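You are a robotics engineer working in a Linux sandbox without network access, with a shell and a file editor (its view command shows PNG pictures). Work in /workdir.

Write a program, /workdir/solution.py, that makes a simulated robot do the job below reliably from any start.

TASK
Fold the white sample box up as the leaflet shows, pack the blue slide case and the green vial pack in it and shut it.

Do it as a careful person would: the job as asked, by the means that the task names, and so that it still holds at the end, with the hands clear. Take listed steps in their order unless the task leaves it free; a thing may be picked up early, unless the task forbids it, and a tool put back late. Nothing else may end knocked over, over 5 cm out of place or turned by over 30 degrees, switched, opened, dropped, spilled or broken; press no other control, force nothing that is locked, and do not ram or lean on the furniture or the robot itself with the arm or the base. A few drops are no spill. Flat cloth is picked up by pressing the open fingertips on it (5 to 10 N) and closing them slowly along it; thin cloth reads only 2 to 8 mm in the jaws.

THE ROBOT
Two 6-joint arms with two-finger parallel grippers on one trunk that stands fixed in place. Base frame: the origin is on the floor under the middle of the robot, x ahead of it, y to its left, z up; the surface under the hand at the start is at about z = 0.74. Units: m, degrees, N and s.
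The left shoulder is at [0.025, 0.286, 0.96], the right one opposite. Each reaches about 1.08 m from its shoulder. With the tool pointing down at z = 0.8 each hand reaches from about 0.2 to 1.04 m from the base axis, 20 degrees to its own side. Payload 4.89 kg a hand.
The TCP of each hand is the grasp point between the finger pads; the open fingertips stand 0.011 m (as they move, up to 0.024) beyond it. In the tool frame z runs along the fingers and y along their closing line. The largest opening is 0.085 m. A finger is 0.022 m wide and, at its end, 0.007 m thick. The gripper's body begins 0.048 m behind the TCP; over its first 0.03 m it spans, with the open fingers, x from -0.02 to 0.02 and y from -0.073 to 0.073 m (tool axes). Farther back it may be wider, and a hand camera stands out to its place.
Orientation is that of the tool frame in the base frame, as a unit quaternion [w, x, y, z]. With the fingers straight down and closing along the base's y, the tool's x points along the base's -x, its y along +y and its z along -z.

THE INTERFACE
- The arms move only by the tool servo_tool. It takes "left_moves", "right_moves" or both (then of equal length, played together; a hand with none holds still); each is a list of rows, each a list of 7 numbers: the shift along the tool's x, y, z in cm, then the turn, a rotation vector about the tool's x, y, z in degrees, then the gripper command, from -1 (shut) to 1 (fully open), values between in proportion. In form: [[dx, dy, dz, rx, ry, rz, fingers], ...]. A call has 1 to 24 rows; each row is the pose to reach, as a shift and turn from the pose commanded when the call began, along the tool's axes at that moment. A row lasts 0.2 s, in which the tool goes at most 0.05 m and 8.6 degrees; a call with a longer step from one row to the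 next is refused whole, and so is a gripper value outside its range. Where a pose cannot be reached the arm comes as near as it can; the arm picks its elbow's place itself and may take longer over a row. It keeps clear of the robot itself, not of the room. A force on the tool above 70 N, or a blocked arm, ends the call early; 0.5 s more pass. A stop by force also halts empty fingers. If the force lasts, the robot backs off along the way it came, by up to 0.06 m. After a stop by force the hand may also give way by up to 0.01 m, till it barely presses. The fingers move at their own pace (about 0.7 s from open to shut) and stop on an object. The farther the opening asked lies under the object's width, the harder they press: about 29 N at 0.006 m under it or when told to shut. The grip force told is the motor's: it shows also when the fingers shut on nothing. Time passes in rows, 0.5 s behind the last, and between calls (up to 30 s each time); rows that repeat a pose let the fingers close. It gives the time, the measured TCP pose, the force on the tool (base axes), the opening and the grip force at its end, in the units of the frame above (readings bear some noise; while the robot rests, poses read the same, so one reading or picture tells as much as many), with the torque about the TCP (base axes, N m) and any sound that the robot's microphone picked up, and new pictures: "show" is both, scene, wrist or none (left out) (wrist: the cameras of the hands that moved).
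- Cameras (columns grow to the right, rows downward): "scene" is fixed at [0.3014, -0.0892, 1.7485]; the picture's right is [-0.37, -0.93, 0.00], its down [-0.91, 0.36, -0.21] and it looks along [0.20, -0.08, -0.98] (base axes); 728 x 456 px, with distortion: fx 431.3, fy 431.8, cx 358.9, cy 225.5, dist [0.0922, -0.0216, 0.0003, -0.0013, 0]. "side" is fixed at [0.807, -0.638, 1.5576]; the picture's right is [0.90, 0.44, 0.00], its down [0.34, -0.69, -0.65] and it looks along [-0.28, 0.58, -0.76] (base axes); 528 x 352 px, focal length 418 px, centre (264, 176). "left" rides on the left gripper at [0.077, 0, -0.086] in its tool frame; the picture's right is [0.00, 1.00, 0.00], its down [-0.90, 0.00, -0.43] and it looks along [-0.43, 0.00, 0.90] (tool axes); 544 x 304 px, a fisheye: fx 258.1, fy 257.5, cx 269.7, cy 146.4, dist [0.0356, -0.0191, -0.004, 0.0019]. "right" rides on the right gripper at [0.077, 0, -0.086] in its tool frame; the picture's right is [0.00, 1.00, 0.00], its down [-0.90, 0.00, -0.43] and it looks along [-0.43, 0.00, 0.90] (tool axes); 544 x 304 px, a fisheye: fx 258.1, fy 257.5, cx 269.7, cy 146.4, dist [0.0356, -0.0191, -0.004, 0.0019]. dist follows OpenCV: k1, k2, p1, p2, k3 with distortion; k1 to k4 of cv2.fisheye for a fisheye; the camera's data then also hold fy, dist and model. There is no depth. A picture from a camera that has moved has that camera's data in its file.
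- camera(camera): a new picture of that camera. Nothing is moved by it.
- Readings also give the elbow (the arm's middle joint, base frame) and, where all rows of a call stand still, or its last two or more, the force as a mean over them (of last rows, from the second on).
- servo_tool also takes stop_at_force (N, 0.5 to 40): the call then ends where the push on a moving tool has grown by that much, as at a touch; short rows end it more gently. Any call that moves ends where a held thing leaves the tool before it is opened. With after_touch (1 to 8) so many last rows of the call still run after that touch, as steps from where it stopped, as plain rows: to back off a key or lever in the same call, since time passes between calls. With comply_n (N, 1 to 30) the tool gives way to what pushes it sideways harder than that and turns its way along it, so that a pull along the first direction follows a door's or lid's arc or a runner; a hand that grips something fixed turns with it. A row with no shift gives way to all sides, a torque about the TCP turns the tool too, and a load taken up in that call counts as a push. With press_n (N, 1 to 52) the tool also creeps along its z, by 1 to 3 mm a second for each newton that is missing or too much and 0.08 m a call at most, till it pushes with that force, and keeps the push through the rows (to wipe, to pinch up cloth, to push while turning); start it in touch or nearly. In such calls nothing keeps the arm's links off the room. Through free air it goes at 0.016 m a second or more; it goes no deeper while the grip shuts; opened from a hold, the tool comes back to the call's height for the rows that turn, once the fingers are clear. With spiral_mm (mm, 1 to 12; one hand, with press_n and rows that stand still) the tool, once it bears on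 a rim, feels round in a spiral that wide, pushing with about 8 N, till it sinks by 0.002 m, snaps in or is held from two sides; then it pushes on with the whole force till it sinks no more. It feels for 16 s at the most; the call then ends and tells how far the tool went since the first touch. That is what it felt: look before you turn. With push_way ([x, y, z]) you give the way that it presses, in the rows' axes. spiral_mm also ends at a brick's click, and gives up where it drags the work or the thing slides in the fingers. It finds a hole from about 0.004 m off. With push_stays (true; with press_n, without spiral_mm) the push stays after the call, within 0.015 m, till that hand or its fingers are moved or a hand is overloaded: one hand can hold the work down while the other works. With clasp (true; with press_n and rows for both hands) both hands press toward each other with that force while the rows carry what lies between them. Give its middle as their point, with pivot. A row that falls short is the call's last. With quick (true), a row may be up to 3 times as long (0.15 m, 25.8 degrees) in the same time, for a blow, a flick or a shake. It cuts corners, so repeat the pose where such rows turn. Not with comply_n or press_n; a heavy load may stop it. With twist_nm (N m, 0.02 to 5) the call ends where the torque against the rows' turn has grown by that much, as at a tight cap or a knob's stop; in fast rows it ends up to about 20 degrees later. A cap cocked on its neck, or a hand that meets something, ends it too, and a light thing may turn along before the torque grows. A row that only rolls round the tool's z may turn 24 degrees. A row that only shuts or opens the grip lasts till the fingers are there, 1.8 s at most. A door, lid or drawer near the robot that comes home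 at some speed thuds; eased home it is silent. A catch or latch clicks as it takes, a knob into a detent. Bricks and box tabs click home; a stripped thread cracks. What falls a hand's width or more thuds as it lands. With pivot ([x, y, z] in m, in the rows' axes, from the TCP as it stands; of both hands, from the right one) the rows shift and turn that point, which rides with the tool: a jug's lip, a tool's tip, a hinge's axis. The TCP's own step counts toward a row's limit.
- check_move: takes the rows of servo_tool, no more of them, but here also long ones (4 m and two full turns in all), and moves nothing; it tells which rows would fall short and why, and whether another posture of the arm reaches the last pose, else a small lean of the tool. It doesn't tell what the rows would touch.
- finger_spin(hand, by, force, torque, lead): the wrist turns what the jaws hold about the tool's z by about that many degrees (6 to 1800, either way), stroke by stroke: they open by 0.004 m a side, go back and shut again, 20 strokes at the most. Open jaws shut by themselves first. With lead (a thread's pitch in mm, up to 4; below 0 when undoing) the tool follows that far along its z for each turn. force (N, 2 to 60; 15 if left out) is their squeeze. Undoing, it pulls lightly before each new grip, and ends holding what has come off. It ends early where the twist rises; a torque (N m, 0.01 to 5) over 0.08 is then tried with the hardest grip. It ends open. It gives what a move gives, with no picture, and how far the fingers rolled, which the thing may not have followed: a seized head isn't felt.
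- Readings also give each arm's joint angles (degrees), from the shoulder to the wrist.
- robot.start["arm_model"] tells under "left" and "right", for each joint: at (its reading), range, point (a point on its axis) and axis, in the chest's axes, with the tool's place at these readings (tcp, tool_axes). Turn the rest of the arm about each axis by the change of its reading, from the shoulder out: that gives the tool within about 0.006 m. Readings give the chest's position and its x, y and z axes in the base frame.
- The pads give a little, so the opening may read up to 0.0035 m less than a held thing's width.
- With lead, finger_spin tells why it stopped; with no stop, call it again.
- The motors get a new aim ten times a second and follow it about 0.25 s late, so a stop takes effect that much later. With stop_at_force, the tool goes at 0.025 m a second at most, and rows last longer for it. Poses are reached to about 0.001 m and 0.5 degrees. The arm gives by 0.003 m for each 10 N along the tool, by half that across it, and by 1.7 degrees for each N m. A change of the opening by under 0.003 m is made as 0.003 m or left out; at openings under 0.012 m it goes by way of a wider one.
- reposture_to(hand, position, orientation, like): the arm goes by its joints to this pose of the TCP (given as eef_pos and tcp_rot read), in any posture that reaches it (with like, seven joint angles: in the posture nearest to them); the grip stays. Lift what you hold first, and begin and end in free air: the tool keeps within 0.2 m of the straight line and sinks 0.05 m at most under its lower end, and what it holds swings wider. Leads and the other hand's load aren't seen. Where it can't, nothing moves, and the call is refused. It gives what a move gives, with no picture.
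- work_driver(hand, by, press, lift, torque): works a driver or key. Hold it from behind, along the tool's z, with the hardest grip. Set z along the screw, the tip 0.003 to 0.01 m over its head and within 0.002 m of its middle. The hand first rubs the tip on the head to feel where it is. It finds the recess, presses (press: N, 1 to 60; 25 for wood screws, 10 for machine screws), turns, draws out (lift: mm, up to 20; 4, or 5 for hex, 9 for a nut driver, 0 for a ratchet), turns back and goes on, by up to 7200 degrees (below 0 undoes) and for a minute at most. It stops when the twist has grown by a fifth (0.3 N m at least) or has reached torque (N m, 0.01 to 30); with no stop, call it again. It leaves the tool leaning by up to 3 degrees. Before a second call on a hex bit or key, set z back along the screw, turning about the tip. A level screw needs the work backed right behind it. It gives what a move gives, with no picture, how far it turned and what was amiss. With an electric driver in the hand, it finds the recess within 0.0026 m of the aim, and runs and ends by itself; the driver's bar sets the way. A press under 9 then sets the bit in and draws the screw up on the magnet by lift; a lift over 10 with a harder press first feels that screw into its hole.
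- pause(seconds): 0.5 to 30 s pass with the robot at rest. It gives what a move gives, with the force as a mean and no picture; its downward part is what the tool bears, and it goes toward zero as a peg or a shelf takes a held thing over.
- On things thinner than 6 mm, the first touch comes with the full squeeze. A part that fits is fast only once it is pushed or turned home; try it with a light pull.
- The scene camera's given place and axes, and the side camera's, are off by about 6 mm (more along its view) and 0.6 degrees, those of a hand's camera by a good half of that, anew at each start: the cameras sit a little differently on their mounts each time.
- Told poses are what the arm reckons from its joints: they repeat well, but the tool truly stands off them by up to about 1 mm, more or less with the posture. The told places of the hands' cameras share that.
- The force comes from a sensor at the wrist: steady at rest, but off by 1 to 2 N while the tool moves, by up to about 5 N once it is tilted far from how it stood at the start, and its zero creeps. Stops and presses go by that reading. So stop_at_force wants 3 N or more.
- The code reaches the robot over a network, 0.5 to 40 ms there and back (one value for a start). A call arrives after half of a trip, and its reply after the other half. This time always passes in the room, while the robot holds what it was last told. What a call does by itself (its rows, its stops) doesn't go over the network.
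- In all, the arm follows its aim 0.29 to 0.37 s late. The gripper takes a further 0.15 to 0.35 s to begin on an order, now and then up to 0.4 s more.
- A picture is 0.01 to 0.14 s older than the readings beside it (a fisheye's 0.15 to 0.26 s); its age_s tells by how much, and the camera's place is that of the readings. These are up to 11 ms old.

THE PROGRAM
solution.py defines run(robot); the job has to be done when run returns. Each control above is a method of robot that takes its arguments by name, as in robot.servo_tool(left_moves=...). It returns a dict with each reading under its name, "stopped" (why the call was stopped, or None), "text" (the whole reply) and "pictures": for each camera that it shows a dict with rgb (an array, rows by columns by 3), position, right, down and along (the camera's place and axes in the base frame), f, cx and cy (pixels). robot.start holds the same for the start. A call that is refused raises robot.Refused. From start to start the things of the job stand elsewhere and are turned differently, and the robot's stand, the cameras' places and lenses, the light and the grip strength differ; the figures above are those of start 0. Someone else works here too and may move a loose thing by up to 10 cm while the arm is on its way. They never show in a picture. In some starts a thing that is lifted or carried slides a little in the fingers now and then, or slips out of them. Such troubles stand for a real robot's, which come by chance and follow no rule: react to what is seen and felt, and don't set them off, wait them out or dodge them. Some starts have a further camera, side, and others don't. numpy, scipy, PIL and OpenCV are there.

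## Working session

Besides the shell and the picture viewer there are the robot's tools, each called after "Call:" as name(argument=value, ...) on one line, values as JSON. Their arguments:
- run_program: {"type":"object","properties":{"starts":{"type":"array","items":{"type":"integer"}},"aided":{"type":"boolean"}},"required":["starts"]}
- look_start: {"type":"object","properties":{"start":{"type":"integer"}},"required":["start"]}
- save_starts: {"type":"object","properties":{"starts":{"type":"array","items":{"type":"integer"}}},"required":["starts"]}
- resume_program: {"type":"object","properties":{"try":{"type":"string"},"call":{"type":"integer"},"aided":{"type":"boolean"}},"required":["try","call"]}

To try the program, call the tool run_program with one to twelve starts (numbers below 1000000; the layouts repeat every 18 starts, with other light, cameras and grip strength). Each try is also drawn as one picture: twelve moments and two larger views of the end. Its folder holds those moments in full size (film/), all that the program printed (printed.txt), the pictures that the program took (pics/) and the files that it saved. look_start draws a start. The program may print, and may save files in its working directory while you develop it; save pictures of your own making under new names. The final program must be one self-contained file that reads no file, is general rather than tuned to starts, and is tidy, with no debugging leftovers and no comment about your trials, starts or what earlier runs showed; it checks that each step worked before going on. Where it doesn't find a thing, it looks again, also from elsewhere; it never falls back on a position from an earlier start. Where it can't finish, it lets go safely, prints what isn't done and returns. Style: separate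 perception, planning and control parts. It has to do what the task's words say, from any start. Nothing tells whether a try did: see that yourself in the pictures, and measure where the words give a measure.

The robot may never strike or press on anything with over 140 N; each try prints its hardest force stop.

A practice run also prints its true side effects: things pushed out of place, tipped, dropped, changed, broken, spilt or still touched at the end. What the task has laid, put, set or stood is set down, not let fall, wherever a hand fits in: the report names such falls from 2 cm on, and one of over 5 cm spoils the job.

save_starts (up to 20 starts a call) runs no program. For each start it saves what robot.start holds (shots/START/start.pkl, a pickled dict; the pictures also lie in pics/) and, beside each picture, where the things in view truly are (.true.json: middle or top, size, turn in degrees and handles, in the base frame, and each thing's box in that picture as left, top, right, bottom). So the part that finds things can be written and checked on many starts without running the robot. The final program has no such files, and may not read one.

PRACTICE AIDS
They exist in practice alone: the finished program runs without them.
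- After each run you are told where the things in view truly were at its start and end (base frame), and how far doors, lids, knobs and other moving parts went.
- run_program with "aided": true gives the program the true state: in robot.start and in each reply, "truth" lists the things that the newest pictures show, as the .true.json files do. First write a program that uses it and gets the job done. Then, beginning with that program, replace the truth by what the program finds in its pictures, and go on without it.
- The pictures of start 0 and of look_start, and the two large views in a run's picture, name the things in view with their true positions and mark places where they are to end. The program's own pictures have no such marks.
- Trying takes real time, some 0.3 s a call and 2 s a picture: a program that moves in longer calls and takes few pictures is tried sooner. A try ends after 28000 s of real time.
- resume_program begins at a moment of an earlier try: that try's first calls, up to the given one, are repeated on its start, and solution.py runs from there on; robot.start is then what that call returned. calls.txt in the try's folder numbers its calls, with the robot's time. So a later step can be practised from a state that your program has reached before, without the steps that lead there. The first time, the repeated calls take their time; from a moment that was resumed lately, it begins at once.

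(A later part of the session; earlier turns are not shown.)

Call:
run_program(starts=[9,7,6,4], aided=true)

```text
start 9: the program ran to its end; ended at 142 s after 77 calls; force stops 0; side effects: none; picture: runs/046_start9/film.png
truly, at the start (base frame, m): white sample box middle [0.599, -0.193, 0.741], turned 101.0 degrees; blue slide case middle [0.624, 0.234, 0.749], turned -110.0 degrees; white sample box inside top [0.598, -0.193, 0.743], turned 101.0 degrees; green vial pack middle [0.501, -0.417, 0.749], turned -129.0 degrees; white sample box left back ear middle [0.526, -0.314, 0.741], turned to 0.0 degrees (shut 90.0, open 0.0); white sample box left side middle [0.619, -0.297, 0.741], turned to -0.0 degrees (shut 90.0, open 0.0); white sample box left lid wing middle [0.432, -0.322, 0.741], turned to 0.0 degrees (shut 90.0, open 0.0); white sample box right front ear middle [0.675, -0.071, 0.741], turned to -0.0 degrees (shut 90.0, open 0.0); white sample box left front ear middle [0.715, -0.278, 0.741], turned to -0.0 degrees (shut 90.0, open 0.0); white sample box right side middle [0.579, -0.089, 0.741], turned to -0.0 degrees (shut 90.0, open 0.0); white sample box back wall middle [0.505, -0.211, 0.741], turned to -0.0 degrees (shut 90.0, open 0.0); white sample box lid middle [0.416, -0.228, 0.741], turned to -0.0 degrees (shut 90.0, open 0.0); white sample box right back ear middle [0.486, -0.107, 0.741], turned to 0.0 degrees (shut 90.0, open 0.0); box leaflet middle [0.941, -0.109, 0.873], turned -79.0 degrees; white sample box wall top middle [0.72, -0.169, 0.741], turned to -0.0 degrees (shut 90.0, open 0.0); white sample box front wall middle [0.693, -0.175, 0.741], turned to -0.0 degrees (shut 90.0, open 0.0)
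truly, at the end (base frame, m): white sample box middle [0.54, -0.004, 0.742], turned 179.0 degrees; blue slide case middle [0.65, 0.305, 0.749], turned -110.0 degrees; white sample box inside top [0.54, -0.006, 0.743], turned 179.0 degrees; green vial pack middle [0.665, -0.44, 0.749], turned -124.0 degrees; white sample box lid flap middle [0.537, -0.277, 0.742], turned to 0.0 degrees (shut 90.0, open 0.0); white sample box right lid wing middle [0.443, -0.193, 0.742], turned to 0.0 degrees (shut 90.0, open 0.0); white sample box lid middle [0.538, -0.191, 0.742], turned to 0.1 degrees (shut 90.0, open 0.0)
truly, parts that move: white sample box left back ear turns from 90 (shut) to 0 (open) degrees: 0 at the start, 0 to 0.1 on the way, 0.1 at the end; white sample box left side turns from 90 (shut) to 0 (open) degrees: -0 at the start, -0.1 to -0 on the way, -0.1 at the end; white sample box left lid wing turns from 90 (shut) to 0 (open) degrees: 0 at the start, 0 to 0 on the way, 0 at the end; white sample box right front ear turns from 90 (shut) to 0 (open) degrees: -0 at the start, -0 to 0.1 on the way, 0.1 at the end; white sample box left front ear turns from 90 (shut) to 0 (open) degrees: -0 at the start, -0 to 0.2 on the way, 0.2 at the end; white sample box right side turns from 90 (shut) to 0 (open) degrees: -0 at the start, -0.1 to -0 on the way, -0.1 at the end; white sample box back wall turns from 90 (shut) to 0 (open) degrees: -0 at the start, -0.1 to -0 on the way, -0.1 at the end; white sample box lid turns from 90 (shut) to 0 (open) degrees: -0 at the start, -0 to 0.1 on the way, 0.1 at the end
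81s c43 !! the green vial pack was not gripped  box[-1, 0],0
142s c77 == 0  box[0, 1],-0
142s c77 DONE  box[0, 1],-0

start 7: the program ran to its end; ended at 91 s after 47 calls; force stops 0; side effects: none; picture: runs/046_start7/film.png
truly, at the start (base frame, m): white sample box middle [0.6, -0.149, 0.741], turned 176.0 degrees; blue slide case middle [0.496, 0.315, 0.749], turned 119.0 degrees; white sample box inside top [0.6, -0.15, 0.743], turned 176.0 degrees; green vial pack middle [0.392, -0.266, 0.749], turned 27.0 degrees; white sample box right back ear middle [0.488, -0.236, 0.741], turned to 0.0 degrees (shut 90.0, open 0.0); white sample box back wall middle [0.593, -0.244, 0.741], turned to -0.0 degrees (shut 90.0, open 0.0); white sample box right lid wing middle [0.492, -0.331, 0.741], turned to 0.0 degrees (shut 90.0, open 0.0); white sample box lid middle [0.587, -0.334, 0.741], turned to 0.0 degrees (shut 90.0, open 0.0); white sample box right side middle [0.495, -0.141, 0.741], turned to -0.0 degrees (shut 90.0, open 0.0); white sample box lid flap middle [0.581, -0.42, 0.741], turned to 0.0 degrees (shut 90.0, open 0.0); white sample box left lid wing middle [0.682, -0.344, 0.741], turned to 0.0 degrees (shut 90.0, open 0.0); white sample box left back ear middle [0.699, -0.251, 0.741], turned to 0.0 degrees (shut 90.0, open 0.0); white sample box left side middle [0.705, -0.156, 0.741], turned to -0.0 degrees (shut 90.0, open 0.0); white sample box right front ear middle [0.502, -0.044, 0.741], turned to -0.0 degrees (shut 90.0, open 0.0); white sample box front wall middle [0.607, -0.053, 0.741], turned to -0.0 degrees (shut 90.0, open 0.0); white sample box inner wall middle [0.611, 0.001, 0.741], turned to 0.0 degrees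 (shut 90.0, open 0.0)
truly, at the end (base frame, m): white sample box middle [0.54, -0.015, 0.742], turned 180.0 degrees; blue slide case middle [0.496, 0.315, 0.749], turned 119.0 degrees; white sample box inside top [0.54, -0.017, 0.743], turned 180.0 degrees; green vial pack middle [0.415, -0.44, 0.749], turned 26.0 degrees; white sample box lid flap middle [0.539, -0.287, 0.741], turned to 0.0 degrees (shut 90.0, open 0.0); white sample box right lid wing middle [0.444, -0.204, 0.742], turned to 0.0 degrees (shut 90.0, open 0.0); white sample box lid middle [0.539, -0.201, 0.741], turned to 0.1 degrees (shut 90.0, open 0.0)
truly, parts that move: white sample box right back ear turns from 90 (shut) to 0 (open) degrees: 0 at the start, 0 to 0 on the way, 0 at the end; white sample box back wall turns from 90 (shut) to 0 (open) degrees: -0 at the start, -0.1 to -0 on the way, -0.1 at the end; white sample box right lid wing turns from 90 (shut) to 0 (open) degrees: 0 at the start, 0 to 0 on the way, 0 at the end; white sample box lid turns from 90 (shut) to 0 (open) degrees: 0 at the start, 0 to 0.1 on the way, 0.1 at the end; white sample box right side turns from 90 (shut) to 0 (open) degrees: -0 at the start, -0.1 to -0 on the way, -0.1 at the end; white sample box lid flap turns from 90 (shut) to 0 (open) degrees: 0 at the start, 0 to 0 on the way, 0 at the end; white sample box left lid wing turns from 90 (shut) to 0 (open) degrees: 0 at the start, 0 to 0 on the way, 0 at the end; white sample box left back ear turns from 90 (shut) to 0 (open) degrees: 0 at the start, 0 to 0.1 on the way, 0.1 at the end
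91s c47 == 0  box[1, -3],1
91s c47 DONE  box[1, -3],1

start 6: the program ran to its end; ended at 160 s after 85 calls; force stops 0; side effects: none; picture: runs/046_start6/film.png
truly, at the start (base frame, m): white sample box middle [0.58, 0.063, 0.741], turned -42.0 degrees; blue slide case middle [0.498, 0.264, 0.749], turned 35.0 degrees; white sample box inside top [0.582, 0.064, 0.743], turned -42.0 degrees; green vial pack middle [0.357, -0.254, 0.749], turned -39.0 degrees; white sample box left lid wing middle [0.638, 0.267, 0.741], turned to 0.0 degrees (shut 90.0, open 0.0); white sample box left back ear middle [0.567, 0.205, 0.741], turned to 0.0 degrees (shut 90.0, open 0.0); white sample box left side middle [0.502, 0.134, 0.741], turned to -0.0 degrees (shut 90.0, open 0.0); white sample box lid middle [0.706, 0.201, 0.741], turned to 0.0 degrees (shut 90.0, open 0.0); white sample box back wall middle [0.645, 0.134, 0.741], turned to -0.0 degrees (shut 90.0, open 0.0); white sample box right front ear middle [0.593, -0.08, 0.741], turned to -0.0 degrees (shut 90.0, open 0.0); white sample box lid flap middle [0.764, 0.264, 0.741], turned to 0.0 degrees (shut 90.0, open 0.0); white sample box inner wall middle [0.479, -0.048, 0.741], turned to 0.0 degrees (shut 90.0, open 0.0); white sample box wall top middle [0.497, -0.028, 0.741], turned to -0.0 degrees (shut 90.0, open 0.0); white sample box front wall middle [0.516, -0.008, 0.741], turned to -0.0 degrees (shut 90.0, open 0.0); white sample box right side middle [0.659, -0.008, 0.741], turned to -0.0 degrees (shut 90.0, open 0.0); white sample box left front ear middle [0.437, 0.062, 0.741], turned to -0.0 degrees (shut 90.0, open 0.0)
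truly, at the end (base frame, m): white sample box middle [0.541, 0.004, 0.742], turned 180.0 degrees; blue slide case middle [0.489, 0.318, 0.749], turned 32.0 degrees; white sample box inside top [0.541, 0.002, 0.743], turned 180.0 degrees; green vial pack middle [0.368, -0.318, 0.749], turned -39.0 degrees; white sample box lid flap middle [0.54, -0.269, 0.742], turned to 0.2 degrees (shut 90.0, open 0.0); white sample box right lid wing middle [0.445, -0.185, 0.742], turned to 0.1 degrees (shut 90.0, open 0.0)
truly, parts that move: white sample box left lid wing turns from 90 (shut) to 0 (open) degrees: 0 at the start, 0 to 0.1 on the way, 0.1 at the end; white sample box left back ear turns from 90 (shut) to 0 (open) degrees: 0 at the start, 0 to 0.2 on the way, 0.1 at the end; white sample box left side turns from 90 (shut) to 0 (open) degrees: -0 at the start, -0.1 to 0.1 on the way, -0.1 at the end; white sample box lid turns from 90 (shut) to 0 (open) degrees: 0 at the start, 0 to 0 on the way, 0 at the end; white sample box back wall turns from 90 (shut) to 0 (open) degrees: -0 at the start, -0.1 to -0 on the way, -0.1 at the end; white sample box right front ear turns from 90 (shut) to 0 (open) degrees: -0 at the start, -0 to 0.1 on the way, 0.1 at the end; white sample box lid flap turns from 90 (shut) to 0 (open) degrees: 0 at the start, 0 to 0.2 on the way, 0.2 at the end; white sample box inner wall turns from 90 (shut) to 0 (open) degrees: 0 at the start, 0 to 0.1 on the way, 0 at the end
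160s c85 == 0  box[-1, 0],0
160s c85 DONE  box[-1, 0],0

start 4: the program ran to its end; ended at 92 s after 47 calls; force stops 0; side effects: none; picture: runs/046_start4/film.png
truly, at the start (base frame, m): white sample box middle [0.564, 0.065, 0.741], turned -145.0 degrees; blue slide case middle [0.526, 0.289, 0.749], turned -176.0 degrees; white sample box inside top [0.565, 0.064, 0.743], turned -145.0 degrees; green vial pack middle [0.524, -0.239, 0.749], turned 56.0 degrees; white sample box left front ear middle [0.594, 0.206, 0.741], turned to -0.0 degrees (shut 90.0, open 0.0); white sample box inner wall middle [0.477, 0.188, 0.741], turned to 0.0 degrees (shut 90.0, open 0.0); white sample box wall top middle [0.493, 0.166, 0.741], turned to -0.0 degrees (shut 90.0, open 0.0); white sample box front wall middle [0.508, 0.143, 0.741], turned to -0.0 degrees (shut 90.0, open 0.0); white sample box left side middle [0.65, 0.126, 0.741], turned to -0.0 degrees (shut 90.0, open 0.0); white sample box right lid wing middle [0.595, -0.144, 0.741], turned to 0.0 degrees (shut 90.0, open 0.0); white sample box right front ear middle [0.421, 0.084, 0.741], turned to -0.0 degrees (shut 90.0, open 0.0); white sample box right back ear middle [0.533, -0.074, 0.741], turned to 0.0 degrees (shut 90.0, open 0.0); white sample box left back ear middle [0.705, 0.048, 0.741], turned to 0.0 degrees (shut 90.0, open 0.0); white sample box lid flap middle [0.721, -0.157, 0.741], turned to 0.0 degrees (shut 90.0, open 0.0); white sample box lid middle [0.671, -0.087, 0.741], turned to 0.0 degrees (shut 90.0, open 0.0); white sample box right side middle [0.478, 0.004, 0.741], turned to -0.0 degrees (shut 90.0, open 0.0)
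truly, at the end (base frame, m): white sample box middle [0.556, 0.01, 0.742], turned 180.0 degrees; blue slide case middle [0.526, 0.289, 0.749], turned -176.0 degrees; white sample box inside top [0.556, 0.009, 0.743], turned 180.0 degrees; green vial pack middle [0.679, -0.367, 0.749], turned 56.0 degrees; white sample box lid flap middle [0.555, -0.262, 0.742], turned to 0.0 degrees (shut 90.0, open 0.0); white sample box right lid wing middle [0.46, -0.179, 0.742], turned to 0.1 degrees (shut 90.0, open 0.0)
truly, parts that move: white sample box left front ear turns from 90 (shut) to 0 (open) degrees: -0 at the start, -0 to -0 on the way, 0 at the end; white sample box inner wall turns from 90 (shut) to 0 (open) degrees: 0 at the start, 0 to 0 on the way, -0 at the end; white sample box wall top turns from 90 (shut) to 0 (open) degrees: -0 at the start, -0 to -0 on the way, -0 at the end; white sample box front wall turns from 90 (shut) to 0 (open) degrees: -0 at the start, -0 to -0 on the way, 0 at the end; white sample box left side turns from 90 (shut) to 0 (open) degrees: -0 at the start, -0.1 to -0 on the way, -0.1 at the end; white sample box right lid wing turns from 90 (shut) to 0 (open) degrees: 0 at the start, 0 to 0.1 on the way, 0.1 at the end; white sample box right front ear turns from 90 (shut) to 0 (open) degrees: -0 at the start, -0 to 0.1 on the way, 0.1 at the end; white sample box right back ear turns from 90 (shut) to 0 (open) degrees: 0 at the start, 0 to 0.2 on the way, 0.2 at the end
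92s c47 == 0  box[1, 0],-0
92s c47 DONE  box[1, 0],-0
```

```bash
cd /workdir; ls runs | tail -8; wc -l src/*.py; cat mk.sh; cat dev/overlay.py
```

```text
043_start1
043_start5
044_start1
045_start1
046_start4
046_start6
046_start7
046_start9
  149 src/a_geometry.py
  284 src/b_perception.py
  184 src/c_planning.py
  155 src/d_control.py
  490 src/e_job.py
 1262 total
#!/bin/sh
# mk.sh "python settings" : development build;  mk.sh final : final build
cd /workdir; cat src/a_*.py src/b_*.py src/c_*.py src/d_*.py src/e_*.py > solution.py
if [ "$1" != final ]; then
printf '\nVERBOSE=True; RESUME=None; FIRST=0; LAST=None; SAVE=True; WRAP=[]\n%s\n' "$1" >> solution.py; cat dev/overlay.py >> solution.py; fi
python3 -m py_compile solution.py


# ================= development overlay =================
import pickle, os
SHORT = {'left side': 'Ls', 'right side': 'Rs', 'left front ear': 'Lfe', 'right front ear': 'Rfe', 'left back ear': 'Lbe', 'right back ear': 'Rbe', 'front wall': 'fw', 'wall top': 'wt', 'inner wall': 'iw', 'back wall': 'bw', 'lid': 'lid', 'left lid wing': 'Lw', 'right lid wing': 'Rw', 'lid flap': 'flap'}
def truth(r):
    return {t['name'].replace('white sample box', '').strip() or 'box': t for t in r.get('truth', [])}
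def true_frame(T):
    b = T['box']; c = np.array(b['centre']) * 1000
    ax = {'left side': (-0.0, 81.4), 'right side': (0, -81.4), 'back wall': (71.7, 0), 'front wall': (-71.7, 0)}
    P = [(np.zeros(2), c[:2])] + [(np.array(v), np.array(T[k]['pivot'][:2]) * 1000) for k, v in ax.items() if k in T]
    if 'lid' in T and abs(T.get('back wall', {'now': 9})['now']) < 2 and abs(T['lid']['now']) < 2: P.append((np.array([186.2, 0]), np.array(T['lid']['centre'][:2]) * 1000))
    a = np.array([p[0] for p in P]); w = np.array([p[1] for p in P]); am, wm = a.mean(0), w.mean(0); a = a - am; w = w - wm
    yaw = np.degrees(np.arctan2(np.sum(a[:, 0] * w[:, 1] - a[:, 1] * w[:, 0]), np.sum(a * w))) if len(P) > 2 else b['yaw'] + 90
    o = wm - turned(UP, yaw)[:2, :2] @ am
    return Frame(o[0], o[1], yaw)
LOG = []; DEV = {'T': {}, 'n': 0, 'angles': {}, 'calls': 0}
def note(job, tag, hand=None):
    r = job.hands.reading; T = truth(r); s = f"{r['time']:.0f}s c{DEV['calls']} {tag}"
    if hand and job.box: s += f" tip {np.round(job.box.local(job.hands.tip(hand)), 1).tolist()} F {np.round(job.hands.force(hand) @ job.box.axes, 1).tolist()}"
    ch = {v: round(T[k]['now']) for k, v in SHORT.items() if k in T and abs(T[k]['now'] - DEV['angles'].get(v, 0)) > 1.5}
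    DEV['angles'].update(ch); s += ' ' + ' '.join(f'{k}={v}' for k, v in ch.items())
    if 'box' in T and job.box:
        t = true_frame(T); s += f" box{np.round(job.box.local(t.origin))[:2].astype(int).tolist()},{wrapped(t.yaw - job.box.yaw):.0f}" + (f" tilt{T['box']['tilt']}" if T['box']['tilt'] else '')
    print(s)
class Spy:
    def __init__(self, robot): self.r = robot; self.start = robot.start; self.Refused = robot.Refused
    def __getattr__(self, name):
        def call(**kw):
            DEV['calls'] += 1
            out = getattr(self.r, name)(**kw)
            if 'truth' in out: DEV['T'] = truth(out)
            if name == 'camera': LOG.append({'camera': kw['camera'], 'picture': out['pictures'][kw['camera']], 'truth': out.get('truth'), 'folds': dict(DEV['job'].folds), 'loose': DEV['job'].loose, 'box': vars(DEV['job'].box) if DEV['job'].box else None, 'call': DEV['calls'], 'step': DEV.get('step')})
            if name == 'servo_tool':
                F = max(np.linalg.norm(out[h + '_contact_force']) for h in SIDES)
                with open('trace.txt', 'a') as f:
                    job = DEV['job']; fr = job.box or Frame(0, 0, 0)
                    hs = [h for h in SIDES if h + '_moves' in kw]
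                    f.write(f"c{DEV['calls']} {out['time']:.0f}s " + ' '.join(f"{h[0]} {np.round(fr.local(np.array(out[h + '_eef_pos']) * 1000 + Rotation.from_quat(np.roll(out[h + '_tcp_rot'], -1)).as_matrix()[:, 2] * finger_reach(job.hands.opening[h])), 1).tolist()} F{np.round(np.array(out[h + '_contact_force']) @ fr.axes, 1).tolist()} w{out[h + '_width'] * 1000:.0f}" for h in hs)
                            + ' ' + ' '.join(f"{v}={DEV['T'][k]['now']:.0f}" for k, v in SHORT.items() if k in DEV['T'] and abs(DEV['T'][k]['now']) > 1.5) + (' STOP ' + out['stopped'][:60] if out['stopped'] else '') + (' HEARD' + out['text'].partition('heard')[2][:25].split('\n')[0] if 'heard' in out['text'] else '') + '\n')
            return out
        return call
def wrap(name):
    inner = getattr(Job, name)
    def outer(self, *a, **k):
        out = inner(self, *a, **k); note(self, name); return out
    setattr(Job, name, outer)
for _n in WRAP: wrap(_n)
def err(f):
    if 'box' not in DEV['T'] or len([k for k in ('left side', 'right side', 'back wall', 'front wall') if k in DEV['T']]) < 2: return ''
    t = true_frame(DEV['T']); return f"err {np.round(t.local(f.origin)[:2], 1).tolist()},{wrapped(f.yaw - t.yaw):.1f}"
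def trace(s):
    with open('trace.txt', 'a') as f: f.write(s + '\n')
def _fb(self, shot, guess, folds, loose, inner=Eyes.find_box):
    f = inner(self, shot, guess, folds, loose); inv = {k.replace('lid wing', 'wing').replace('lid flap', 'flap'): k for k in SHORT}
    trace(f"  box {shot[0]} " + ('None' if f is None else f"share {f.share:.2f} {err(f.frame)} at {f.frame.x:.0f},{f.frame.y:.0f},{f.frame.yaw:.0f} " + ' '.join(f"{SHORT[inv[k]]} {f.folds[k]:.0f}/{DEV['T'].get(inv[k], {}).get('now', '')}" for k in loose)))
    return f
Eyes.find_box = _fb
def _fi(self, item, shot, near=None, z=TABLE, inner=Eyes.find_item):
    f = inner(self, item, shot, near, z); t = DEV['T'].get(item.name)
    trace(f"  {item.colour} {shot[0]} " + ('None' if f is None else f"at {f.x:.0f},{f.y:.0f},{f.z - TABLE:.0f},{f.yaw:.0f}") + (f" true {np.round(np.array(t['centre']) * 1000 - [0, 0, TABLE + 9]).tolist()} {t['yaw'] % 180} tilt {t.get('tilt')}" if t else ''))
    return f
Eyes.find_item = _fi
def _cal(self, shots, blank, inner=Eyes.calibrate):
    f = inner(self, shots, blank); trace(f"  calib {f and err(f)} " + str({k: np.round(v, 1).tolist() for k, v in self.mounts.items()})); return f
Eyes.calibrate = _cal
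_init = Failed.__init__
def _loud(self, *a):
    _init(self, *a)
    if not isinstance(self, Slipped) or DEV.get('step') in (0, 8): note(DEV['job'], f'!! {str(a[0])[:110]}'); trace(f'  !! {a[0]}')
Failed.__init__ = _loud
def run(robot):
    job = DEV['job'] = Job(Spy(robot)); steps = job.steps()
    if RESUME: RESUME(job)
    try:
        for index, (name, step) in list(enumerate(steps))[FIRST:LAST]:
            DEV['step'] = index; trace(f'== {index} {name}')
            trouble = attempt(job, step, robot.Refused)
            if trouble:
                note(job, f'FAILED in {name}: {str(trouble)[:200]}'); return
            if VERBOSE: note(job, f'== {index}')
        note(job, 'DONE')
    finally:
        if SAVE: pickle.dump({'log': LOG, 'mounts': job.eyes.mounts, 'room': job.room and vars(job.room) | {'place': vars(job.room.place)}}, open('log.pkl', 'wb'))
STATES = [{}, {}, both('side', 77), both('front ear', 90), {'front wall': 40, 'wall top': 7, 'inner wall': 11},
          {**both('side', 89.5), 'front wall': 90, 'wall top': 90, 'inner wall': 90}, both('back ear', 94), {**both('wing', 88), 'flap': 50}, {'back wall': 43}, {}]
def resume_from(folder):
    def hook(job):
        for s in STATES[:FIRST + 1]: job.folds.update(s)
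        L = pickle.load(open(f'/workdir/runs/{folder}/log.pkl', 'rb')); job.eyes.mounts = L['mounts']
        job.room = Room.__new__(Room); vars(job.room).update(L.get('room') or {'near': 290, 'far': 798, 'place': {'x': 540, 'y': 10, 'yaw': -90}}); job.room.place = Frame(**job.room.place)
        DEV['T'] = truth(job.hands.robot.r.start)
        if 'box' not in DEV['T']: job.eyes.take('scene')
        job.box = true_frame(DEV['T'])
        if FIRST > 4: job.hands.clicks = 2
        if FIRST == 9: job.packed = {i: job.box for i in ITEMS}
    return hook
if isinstance(RESUME, str): RESUME = resume_from(RESUME)
if 'EXP' in globals():
    Job.steps = lambda self: [('exp', lambda: EXP(self))] * 12
    LAST = FIRST + 1
```

```bash
cd /workdir; cat src/a_geometry.py src/b_perception.py
```

```text
"""Folds the white sample box, packs the slide case and the vial pack in it and shuts it.

Lengths are in mm, angles in degrees, forces in N. In the box's own frame u points from the
middle of the base toward the lid, v to the left of that and z up from the table.
"""
from contextlib import suppress
from dataclasses import dataclass

import cv2
import numpy as np
from scipy.optimize import least_squares
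from scipy.spatial.transform import Rotation

# ----------------------------------------------------------------------------- geometry

UP = np.array([0., 0., 1.])
TABLE = 740.
CARD = 3.
REST_SHARE = .57    # of the angle that a crease was held at


class Failed(Exception):
    """A step did not work."""


def cos_sin(angle):
    return np.array([np.cos(np.radians(angle)), np.sin(np.radians(angle))])


def heading(angle):
    return np.array([*cos_sin(angle), 0.])


def turned(axis, angle):
    return cv2.Rodrigues(np.radians(np.asarray(axis, float) * angle))[0]


def wrapped(angle, period=360):
    return (angle + period / 2) % period - period / 2


@dataclass
class Frame:
    """Where a thing lies: its middle, its direction and the height of its underside."""
    x: float
    y: float
    yaw: float
    z: float = TABLE

    @property
    def origin(self):
        return np.array([self.x, self.y, self.z])

    @property
    def axes(self):
        return turned(UP, self.yaw)

    def world(self, points):
        return self.origin + np.asarray(points, float) @ self.axes.T

    def local(self, points):
        return (np.asarray(points, float) - self.origin) @ self.axes

    def pose(self, point, axes, opening=0.):
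        return self.world(point), self.axes @ axes, opening

    def moved(self, u, v, turn=0., rise=0.):
        x, y, z = self.world((u, v, rise))
        return Frame(x, y, self.yaw + turn, z)

    def is_near(self, other, distance, turn, period=360):
        return np.hypot(self.x - other.x, self.y - other.y) < distance and abs(wrapped(self.yaw - other.yaw, period)) < turn


def prism(outline, height):
    """The lower and the upper ring of corners of a flat convex solid."""
    return np.array([[(*corner, z) for corner in outline] for z in (0., height)])


def strip(near, near_half, far, far_half):
    return [(near, -near_half), (far, -far_half), (far, far_half), (near, near_half)]


def blank_panels():
    """The die cut: for each panel its parent, a point of its crease, its way out and its outline."""
    panels = {
        'base': (None, (0, 0), 0, strip(-71.8, 81.4, 71.6, 81.4)),
        'front wall': ('base', (-71.8, 0), 180, strip(-71.8, 82.5, -119.8, 82.5)),
        'wall top': ('front wall', (-119.8, 0), 180, strip(-119.8, 79, -126.3, 79)),
        'inner wall': ('wall top', (-126.3, 0), 180, strip(-126.3, 78.5, -173, 76)),
        'back wall': ('base', (71.6, 0), 0, strip(71.6, 80, 119.5, 80)),
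        'lid': ('back wall', (119.5, 0), 0, strip(119.5, 77.1, 252.6, 77.1)),
        'flap': ('lid', (252.6, 0), 0, strip(252.6, 70.5, 292.5, 60.5)),
    }
    left_half = {
        'side': ('base', (0, 81.4), 90, [(-68.3, 81.4), (68.1, 81.4), (68.1, 130), (-68.3, 130)]),
        'front ear': ('side', (-68.3, 0), 180, [(-68.3, 84), (-68.3, 128.3), (-108, 128.3), (-128, 118), (-128, 84)]),
        'back ear': ('side', (68.1, 0), 0, [(68.1, 84), (68.1, 128.3), (104, 128.3), (124, 117.5), (124, 84)]),
        'wing': ('lid', (0, 77.1), 90, [(126, 77.1), (133, 92), (150, 105), (171, 117), (231, 117), (246, 77.1)]),
        'tab': ('inner wall', (-173, 0), 180, [(-173, 28), (-173, 62), (-175.8, 62), (-175.8, 28)]),
    }
    for side, sign in SIDES.items():
        for name, (parent, (u, v), out, outline) in left_half.items():
            parent = f'{side} {parent}' if parent in left_half else parent
            panels[f'{side} {name}'] = (parent, (u, sign * v), sign * out, [(a, sign * b) for a, b in outline])
    return panels


SIDES = {'left': 1, 'right': -1}
PANELS = blank_panels()
BLANK_MIDDLE = (58, 0, 0)


def box_solids(folds):
    """The panels in the box's frame, with the creases at the given angles."""
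    solids, places = {}, {None: (np.eye(3), np.zeros(3))}
    for name, (parent, crease, out, outline) in PANELS.items():
        axes, shift = places[parent]
        crease, fold = np.array([*crease, CARD / 2]), turned(heading(out - 90), folds.get(name, 0))
        axes, shift = places[name] = axes @ fold, shift + axes @ (crease - fold @ crease)
        solids[name] = shift + prism(outline, CARD) @ axes.T
    return solids


def corners_of(solids):
    return np.vstack([corners.reshape(-1, 3) for corners in solids.values()])


def footprint(solids, frame):
    """The corners of the solids, seen from above."""
    return frame.world(corners_of(solids))[:, :2]


@dataclass(frozen=True)
class Item:
    name: str
    colour: str
    length: float
    width: float
    height: float
    packed_v: float

    @property
    def solids(self):
        return {self.name: prism(strip(-self.length / 2, self.width / 2, self.length / 2, self.width / 2), self.height)}


ITEMS = (Item('blue slide case', 'blue', 89, 39, 18, -34), Item('green vial pack', 'green', 100, 50, 18, 26))


# ----------------------------------------------------------------------------- perception

TONES = {'card': (3.5, 0., -2.9), 'blue': (0., -3., 3.), 'green': (-3., 6., -3.)}


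def pixels_of(picture, rays):
    """Pixel coordinates of rays that are given in the camera's own axes."""
    x, y, z = np.moveaxis(rays, -1, 0)
    dist = picture.get('dist')
    if picture.get('model') == 'fisheye':
        radius = np.maximum(np.hypot(x, y), 1e-9)
        angle = np.minimum(np.arctan2(radius, z), 1.4)
        scale = angle * np.polyval([*dist[::-1], 1], angle ** 2) / radius
        a, b = x * scale, y * scale
    else:
        a, b = np.clip([x / np.maximum(z, 1e-9), y / np.maximum(z, 1e-9)], -1.2, 1.2)
        if dist is not None:
            k1, k2, p1, p2, k3 = dist
            r2 = a * a + b * b
            scale = np.polyval([k3, k2, k1, 1], r2)
            a, b = (a * scale + 2 * p1 * a * b + p2 * (r2 + 2 * a * a),
                    b * scale + 2 * p2 * a * b + p1 * (r2 + 2 * b * b))
    columns = picture['cx'] + picture['f'] * a
    rows = picture['cy'] + picture.get('fy', picture['f']) * b
    return columns.astype(np.float32), rows.astype(np.float32)


class View:
    """A picture redrawn as a map of a level plane; columns run along x, rows along y.

    A mount is a camera's error: a shift and a rotation vector, both in its own axes.
    """

    def __init__(self, name, picture, mount, middle, half, cell):
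        self.name, self.cell, self.level = name, cell, middle[2]
        axes = np.column_stack([picture['right'], picture['down'], picture['along']])
        self.eye = np.asarray(picture['position']) * 1000 + axes @ mount[:3]
        self.axes = axes @ turned(mount[3:], 1)
        self.corner = np.asarray(middle[:2], float) - half
        steps = np.arange(0, 2 * half, cell)
        self.x, self.y = np.meshgrid(self.corner[0] + steps, self.corner[1] + steps)
        rays = (np.dstack([self.x, self.y, np.full_like(self.x, self.level)]) - self.eye) @ self.axes
        self.rgb = cv2.remap(picture['rgb'].astype(np.float32), *pixels_of(picture, rays), cv2.INTER_LINEAR)
        gripper_level = .35 * np.median(picture['rgb'].max(-1))
        self.seen = cv2.erode((self.rgb.max(-1) > gripper_level).astype(np.uint8), np.ones((3, 3))) > 0
        self.glare = self.rgb.min(-1) > 242

    def tone(self, colour):
        """How much each cell looks like card, or like the blue or the green item."""
        usual = np.median(self.rgb[self.seen], 0) if self.seen.any() else 1.
        return cv2.GaussianBlur((self.rgb / usual - 1) @ np.float32(TONES[colour]), (3, 3), .6)

    def project(self, points, mount=np.zeros(6)):
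        """Where points in space appear on the map."""
        rays = ((points - self.eye) @ self.axes - mount[:3]) @ turned(mount[3:], 1) @ self.axes.T
        return self.eye[:2] + rays[..., :2] * (self.level - self.eye[2]) / rays[..., 2:]

    def sample(self, image, places):
        cells = ((places - self.corner) / self.cell).astype(np.float32).reshape(len(places), -1, 2)
        return cv2.remap(image.astype(np.float32), cells, None, cv2.INTER_LINEAR).reshape(places.shape[:-1])

    def silhouette(self, solids, frame, mount=np.zeros(6)):
        mask = np.zeros(self.x.shape, np.uint8)
        for corners in solids.values():
            cells = (self.project(frame.world(corners.reshape(-1, 3)), mount) - self.corner) / self.cell
            cv2.fillConvexPoly(mask, cv2.convexHull(np.round(cells * 16).astype(np.int32)), 1, shift=4)
        return mask

    def outline(self, solids, frame, mount):
        """Points of the solids' edges that lie on their silhouette.

        Returns them as mixes of the solids' corners, their places on the map and their outward normals.
        """
        flat = self.project(frame.world(corners_of(solids)), mount)
        pick = np.eye(len(flat))
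        mixes, normals, first = [], [], 0
        for corners in solids.values():
            rings = first + np.arange(corners.size // 3).reshape(2, -1)
            first += rings.size
            for ring, other in (rings, rings[::-1]):
                for start, end, opposite in zip(np.roll(ring, 1), ring, other):
                    along = flat[end] - flat[start]
                    normal = np.array([along[1], -along[0]]) / max(np.linalg.norm(along), 1e-9)
                    normal *= np.sign(normal @ (flat[end] - flat[ring].mean(0)))
                    count = int(min(np.linalg.norm(along), 300) / 6)
                    if normal @ (flat[end] - flat[opposite]) >= 0:
                        mixes += [pick[start] + (pick[end] - pick[start]) * (k + .5) / count for k in range(count)]
                        normals += [normal] * count
        mixes, normals = np.array(mixes), np.array(normals)
        places = self.project(frame.world(mixes @ corners_of(solids)), mount)
        outside = places[:, None] + normals[:, None] * (self.cell * 2 + np.array([0., 2., 4.]))[:, None]
        free = self.sample(self.silhouette(solids, frame, mount), outside).max(1) < .1
        return mixes[free], places[free], normals[free]

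    def edges(self, image, places, normals, reach):
        """For each place, the distance along its normal to the best step down in the image, and its height."""
        span = 3
        offsets = np.arange(-reach - span * self.cell, reach + (span + .5) * self.cell, self.cell)
        lines = places[:, None] + normals[:, None] * offsets[:, None]
        kernel = np.array([[.5, .8, 1, 0, -1, -.8, -.5]]) / 2.3
        steps = cv2.filter2D(self.sample(image, lines), -1, kernel)[:, span:-span]
        steps *= cv2.erode(self.sample(self.seen, lines), np.ones((1, 2 * span + 1)))[:, span:-span] > .99
        best = np.argmax(steps[:, 1:-1], 1) + 1
        before, peak, after = (steps[np.arange(len(best)), best + k] for k in (-1, 0, 1))
        shift = np.clip((after - before) / np.maximum(2 * (2 * peak - before - after), 1e-6), -1, 1)
        return offsets[span + best] + shift * self.cell, peak * (peak >= np.maximum(before, after))


@dataclass
class Fit:
    """A model laid on pictures; share is the part of its visible outline that met an edge."""
    frame: Frame
    folds: dict
    mounts: dict
    share: float = 0.


def fit_outline(views, model, colour, frame, reaches, folds=None, loose=(), calibrate=False):
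    """Lays the outline of model(folds) on the edges in the views.

    The frame is adjusted, the loose creases' angles too and, to calibrate, the cameras' mounts.
    """
    names, folds = sorted({view.name for view in views}), folds or {}
    images = [view.tone(colour) for view in views]
    spread = np.array([4.] * len(loose) + [4, 4, 4, .4, .4, .4] * len(names) * calibrate)

    def unpack(values):
        bends, errors = np.split(values[3:], [len(loose)])
        mounts = errors.reshape(-1, 6) if calibrate else np.zeros((len(names), 6))
        bent = {panel: folds.get(panel, 0) + bend for panel, bend in zip(loose, np.clip(bends, -12, 12))}
        return Fit(Frame(*values[:3], frame.z), {**folds, **bent}, dict(zip(names, mounts)))

    def misses(values):
        fit = unpack(values)
        corners = fit.frame.world(corners_of(model(fit.folds)))
        return np.concatenate([np.sum((view.project(mixes @ corners, fit.mounts[view.name]) - edges) * normals, 1) / view.cell
                               for view, mixes, edges, normals in matches] + [values[3:] / spread])

    values = np.concatenate([[frame.x, frame.y, frame.yaw], spread * 0])
    for reach in reaches:
        fit, matches, visible = unpack(values), [], 0
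        for view, image in zip(views, images):
            mixes, places, normals = view.outline(model(fit.folds), fit.frame, fit.mounts[view.name])
            if len(mixes):
                offsets, heights = view.edges(image, places, normals, max(reach, 2 * view.cell))
                good = heights > .15
                visible += np.sum(good | (view.sample(view.seen & ~view.glare, places + normals * 4) > .99))
                matches.append((view, mixes[good], (places + normals * offsets[:, None])[good], normals[good]))
        count = sum(len(match[1]) for match in matches)
        if count < 12:
            return fit
        values = least_squares(misses, values, loss='cauchy', f_scale=max(reach / 4 / views[0].cell, .7), x_scale='jac', max_nfev=25).x
    fit = unpack(values)
    fit.share = np.sum(np.abs(misses(values)[:count]) < 2) / max(visible, 20)
    return fit


def read_folds(view, frame, folds, loose):
    """The folds, with the loose creases at the angles whose silhouettes agree best with the view."""
    card = (2 * card_map(view) - 1) * view.seen * view.cell ** 2

    def agreement(trial):
        change = sum(abs(trial[panel] - folds[panel]) for panel in loose)
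        return np.sum(view.silhouette(box_solids(trial), frame) * card) - 5 * change

    best = folds
    for panel in [*loose] * 2:
        best = max(({**best, panel: angle} for angle in (folds[panel], *range(0, 95, 6))), key=agreement)
    return best


def search_outline(view, solids, image, yaws, z=TABLE):
    """The frame in which the solids' silhouette best covers what is high in the image, and a score up to 1."""
    best, near = (-1., None), (view.x.mean(), view.y.mean())
    ring = np.ones((2 * int(12 / view.cell) + 1,) * 2)
    for yaw in yaws:
        mask = view.silhouette(solids, Frame(near[0], near[1], yaw, z))
        rim = cv2.dilate(mask, ring) - mask
        column, row, width, height = cv2.boundingRect(rim)
        template = (mask / mask.sum() - rim / rim.sum())[row:row + height, column:column + width]
        scores = cv2.matchTemplate(image.astype(np.float32), template.astype(np.float32), cv2.TM_CCORR)
        _, score, _, (found_column, found_row) = cv2.minMaxLoc(scores)
        if score > best[0]:
            shift = np.array([found_column - column, found_row - row]) * view.cell
            best = score, Frame(near[0] + shift[0], near[1] + shift[1], yaw, z)
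    return best[1], best[0]


def card_map(view):
    """0 on the bare table, 1 on white card."""
    middle = view.seen & (np.abs(view.x - 550) < 300) & (np.abs(view.y) < 480)
    if not middle.any():
        return np.zeros(view.x.shape)
    tone = view.tone('card')
    table, card = np.percentile(tone[middle], [35, 96])
    return np.clip((tone - table) / max(card - table, .3) * 1.6 - .15, 0, 1) * view.seen


def item_map(view, item):
    """0 on the table and on card, 1 on the item with its label filled in."""
    strong = np.clip(view.tone(item.colour) * 2.5 - .5, 0, 1) * view.seen
    size = 2 * int(16 / view.cell) + 1
    return cv2.morphologyEx(cv2.blur(strong, (3, 3)), cv2.MORPH_CLOSE, cv2.getStructuringElement(cv2.MORPH_ELLIPSE, (size, size)))


def blank_area(view, blank):
    return cv2.dilate(view.silhouette(box_solids({}), blank), np.ones((9, 9))) > 0


def table_near_edge(view, blank):
    """The x of the long edge that crosses the map between the robot and the blank."""
    smooth = cv2.GaussianBlur(view.rgb, (0, 0), 1.)
    change = np.linalg.norm(np.roll(smooth, 2, 1) - np.roll(smooth, -2, 1), axis=2)
    change[blank_area(view, blank) | (np.abs(view.y) > 450)] = np.nan
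    strength, x = np.nanpercentile(change, 35, axis=0), view.x[0]
    middle = blank.world(BLANK_MIDDLE)[0]
    plain = np.median(strength[np.abs(x - middle) < 100])
    edges = x[(strength > 2.5 * plain) & (x < middle - 100) & (x > 150)]
    return edges.max() if len(edges) else footprint(box_solids({}), blank)[:, 0].min()


def leaflet_near_edge(view, blank):
    """The smallest x of the large white board that stands behind the blank."""
    white = (card_map(view) > .6) & ~blank_area(view, blank) & (view.x > blank.x) & (np.abs(view.y) < 480)
    white = cv2.morphologyEx(white.astype(np.uint8), cv2.MORPH_CLOSE, np.ones((3, 3)))
    _, _, blobs, _ = cv2.connectedComponentsWithStats(cv2.morphologyEx(white, cv2.MORPH_OPEN, np.ones((3, 3))))
    boards = [view.x[0, left] for left, _, width, _, area in blobs[1:]
              if area * view.cell ** 2 > 6000 and view.x[0, left + width - 1] > 750]
    return min(boards, default=footprint(box_solids({}), blank)[:, 0].max() + 80)


class Eyes:
    """Takes pictures and finds the things in them. A shot is a camera's name with one of its pictures."""

    def __init__(self, robot):
        self.robot = robot
        self.mounts = {name: np.zeros(6) for name in ('scene', 'left', 'right')}

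    def take(self, camera):
        return camera, self.robot.camera(camera=camera)['pictures'][camera]

    def view(self, shot, middle=(550, 0, TABLE), half=720, cell=4):
        return View(*shot, self.mounts[shot[0]], middle, half, cell)

    def close_view(self, shot, middle, half):
        return self.view(shot, middle, half, 2 if shot[0] == 'scene' else 1)

    def free_depth(self, shot, blank):
        """How far the free surface goes toward the robot and away from it."""
        view = self.view(shot)
        return table_near_edge(view, blank), leaflet_near_edge(view, blank)

    def search_box(self, shot, folds, loose):
        """The fit of the box wherever it is, or None."""
        view = self.view(shot)
        frame, score = search_outline(view, box_solids(folds), card_map(view), range(-180, 180, 5))
        return self.find_box(shot, frame, folds, loose) if score > .4 else None

    def find_box(self, shot, guess, folds, loose):
        """The fit of the box, given about where it is and how it is folded, or None."""
        middle = guess.world(BLANK_MIDDLE)
        folds = read_folds(self.view(shot, middle, 320, 2), guess, folds, loose)
        fit = fit_outline([self.close_view(shot, middle, 320)], box_solids, 'card', guess, (16, 8, 3), folds, loose)
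        return fit if fit.share > .55 else None

    def find_item(self, item, shot, near=None, z=TABLE):
        """The frame of an item that lies flat at that height, anywhere or near a frame, or None."""
        top = z + item.height
        view = self.view(shot, (near.x, near.y, top), 200, 2) if near else self.view(shot, (550, 0, top))
        frame, score = search_outline(view, item.solids, item_map(view, item), range(0, 180, 10), z)
        if score < .5:
            return None
        fit = fit_outline([self.close_view(shot, (frame.x, frame.y, top), 150)], lambda _: item.solids, item.colour, frame, (10, 5, 3))
        return fit.frame if fit.share > .45 else None

    def calibrate(self, shots, blank):
        """Finds the flat blank and the cameras' mounting errors together; returns its frame or None."""
        views = [self.close_view(shot, blank.world(BLANK_MIDDLE), 320) for shot in shots]
        fit = fit_outline(views, box_solids, 'card', blank, (30, 16, 8, 4, 3), calibrate=True)
        if fit.share < .7:
            return None
        self.mounts = {name: mount + fit.mounts.get(name, 0) for name, mount in self.mounts.items()}
        return fit.frame
```

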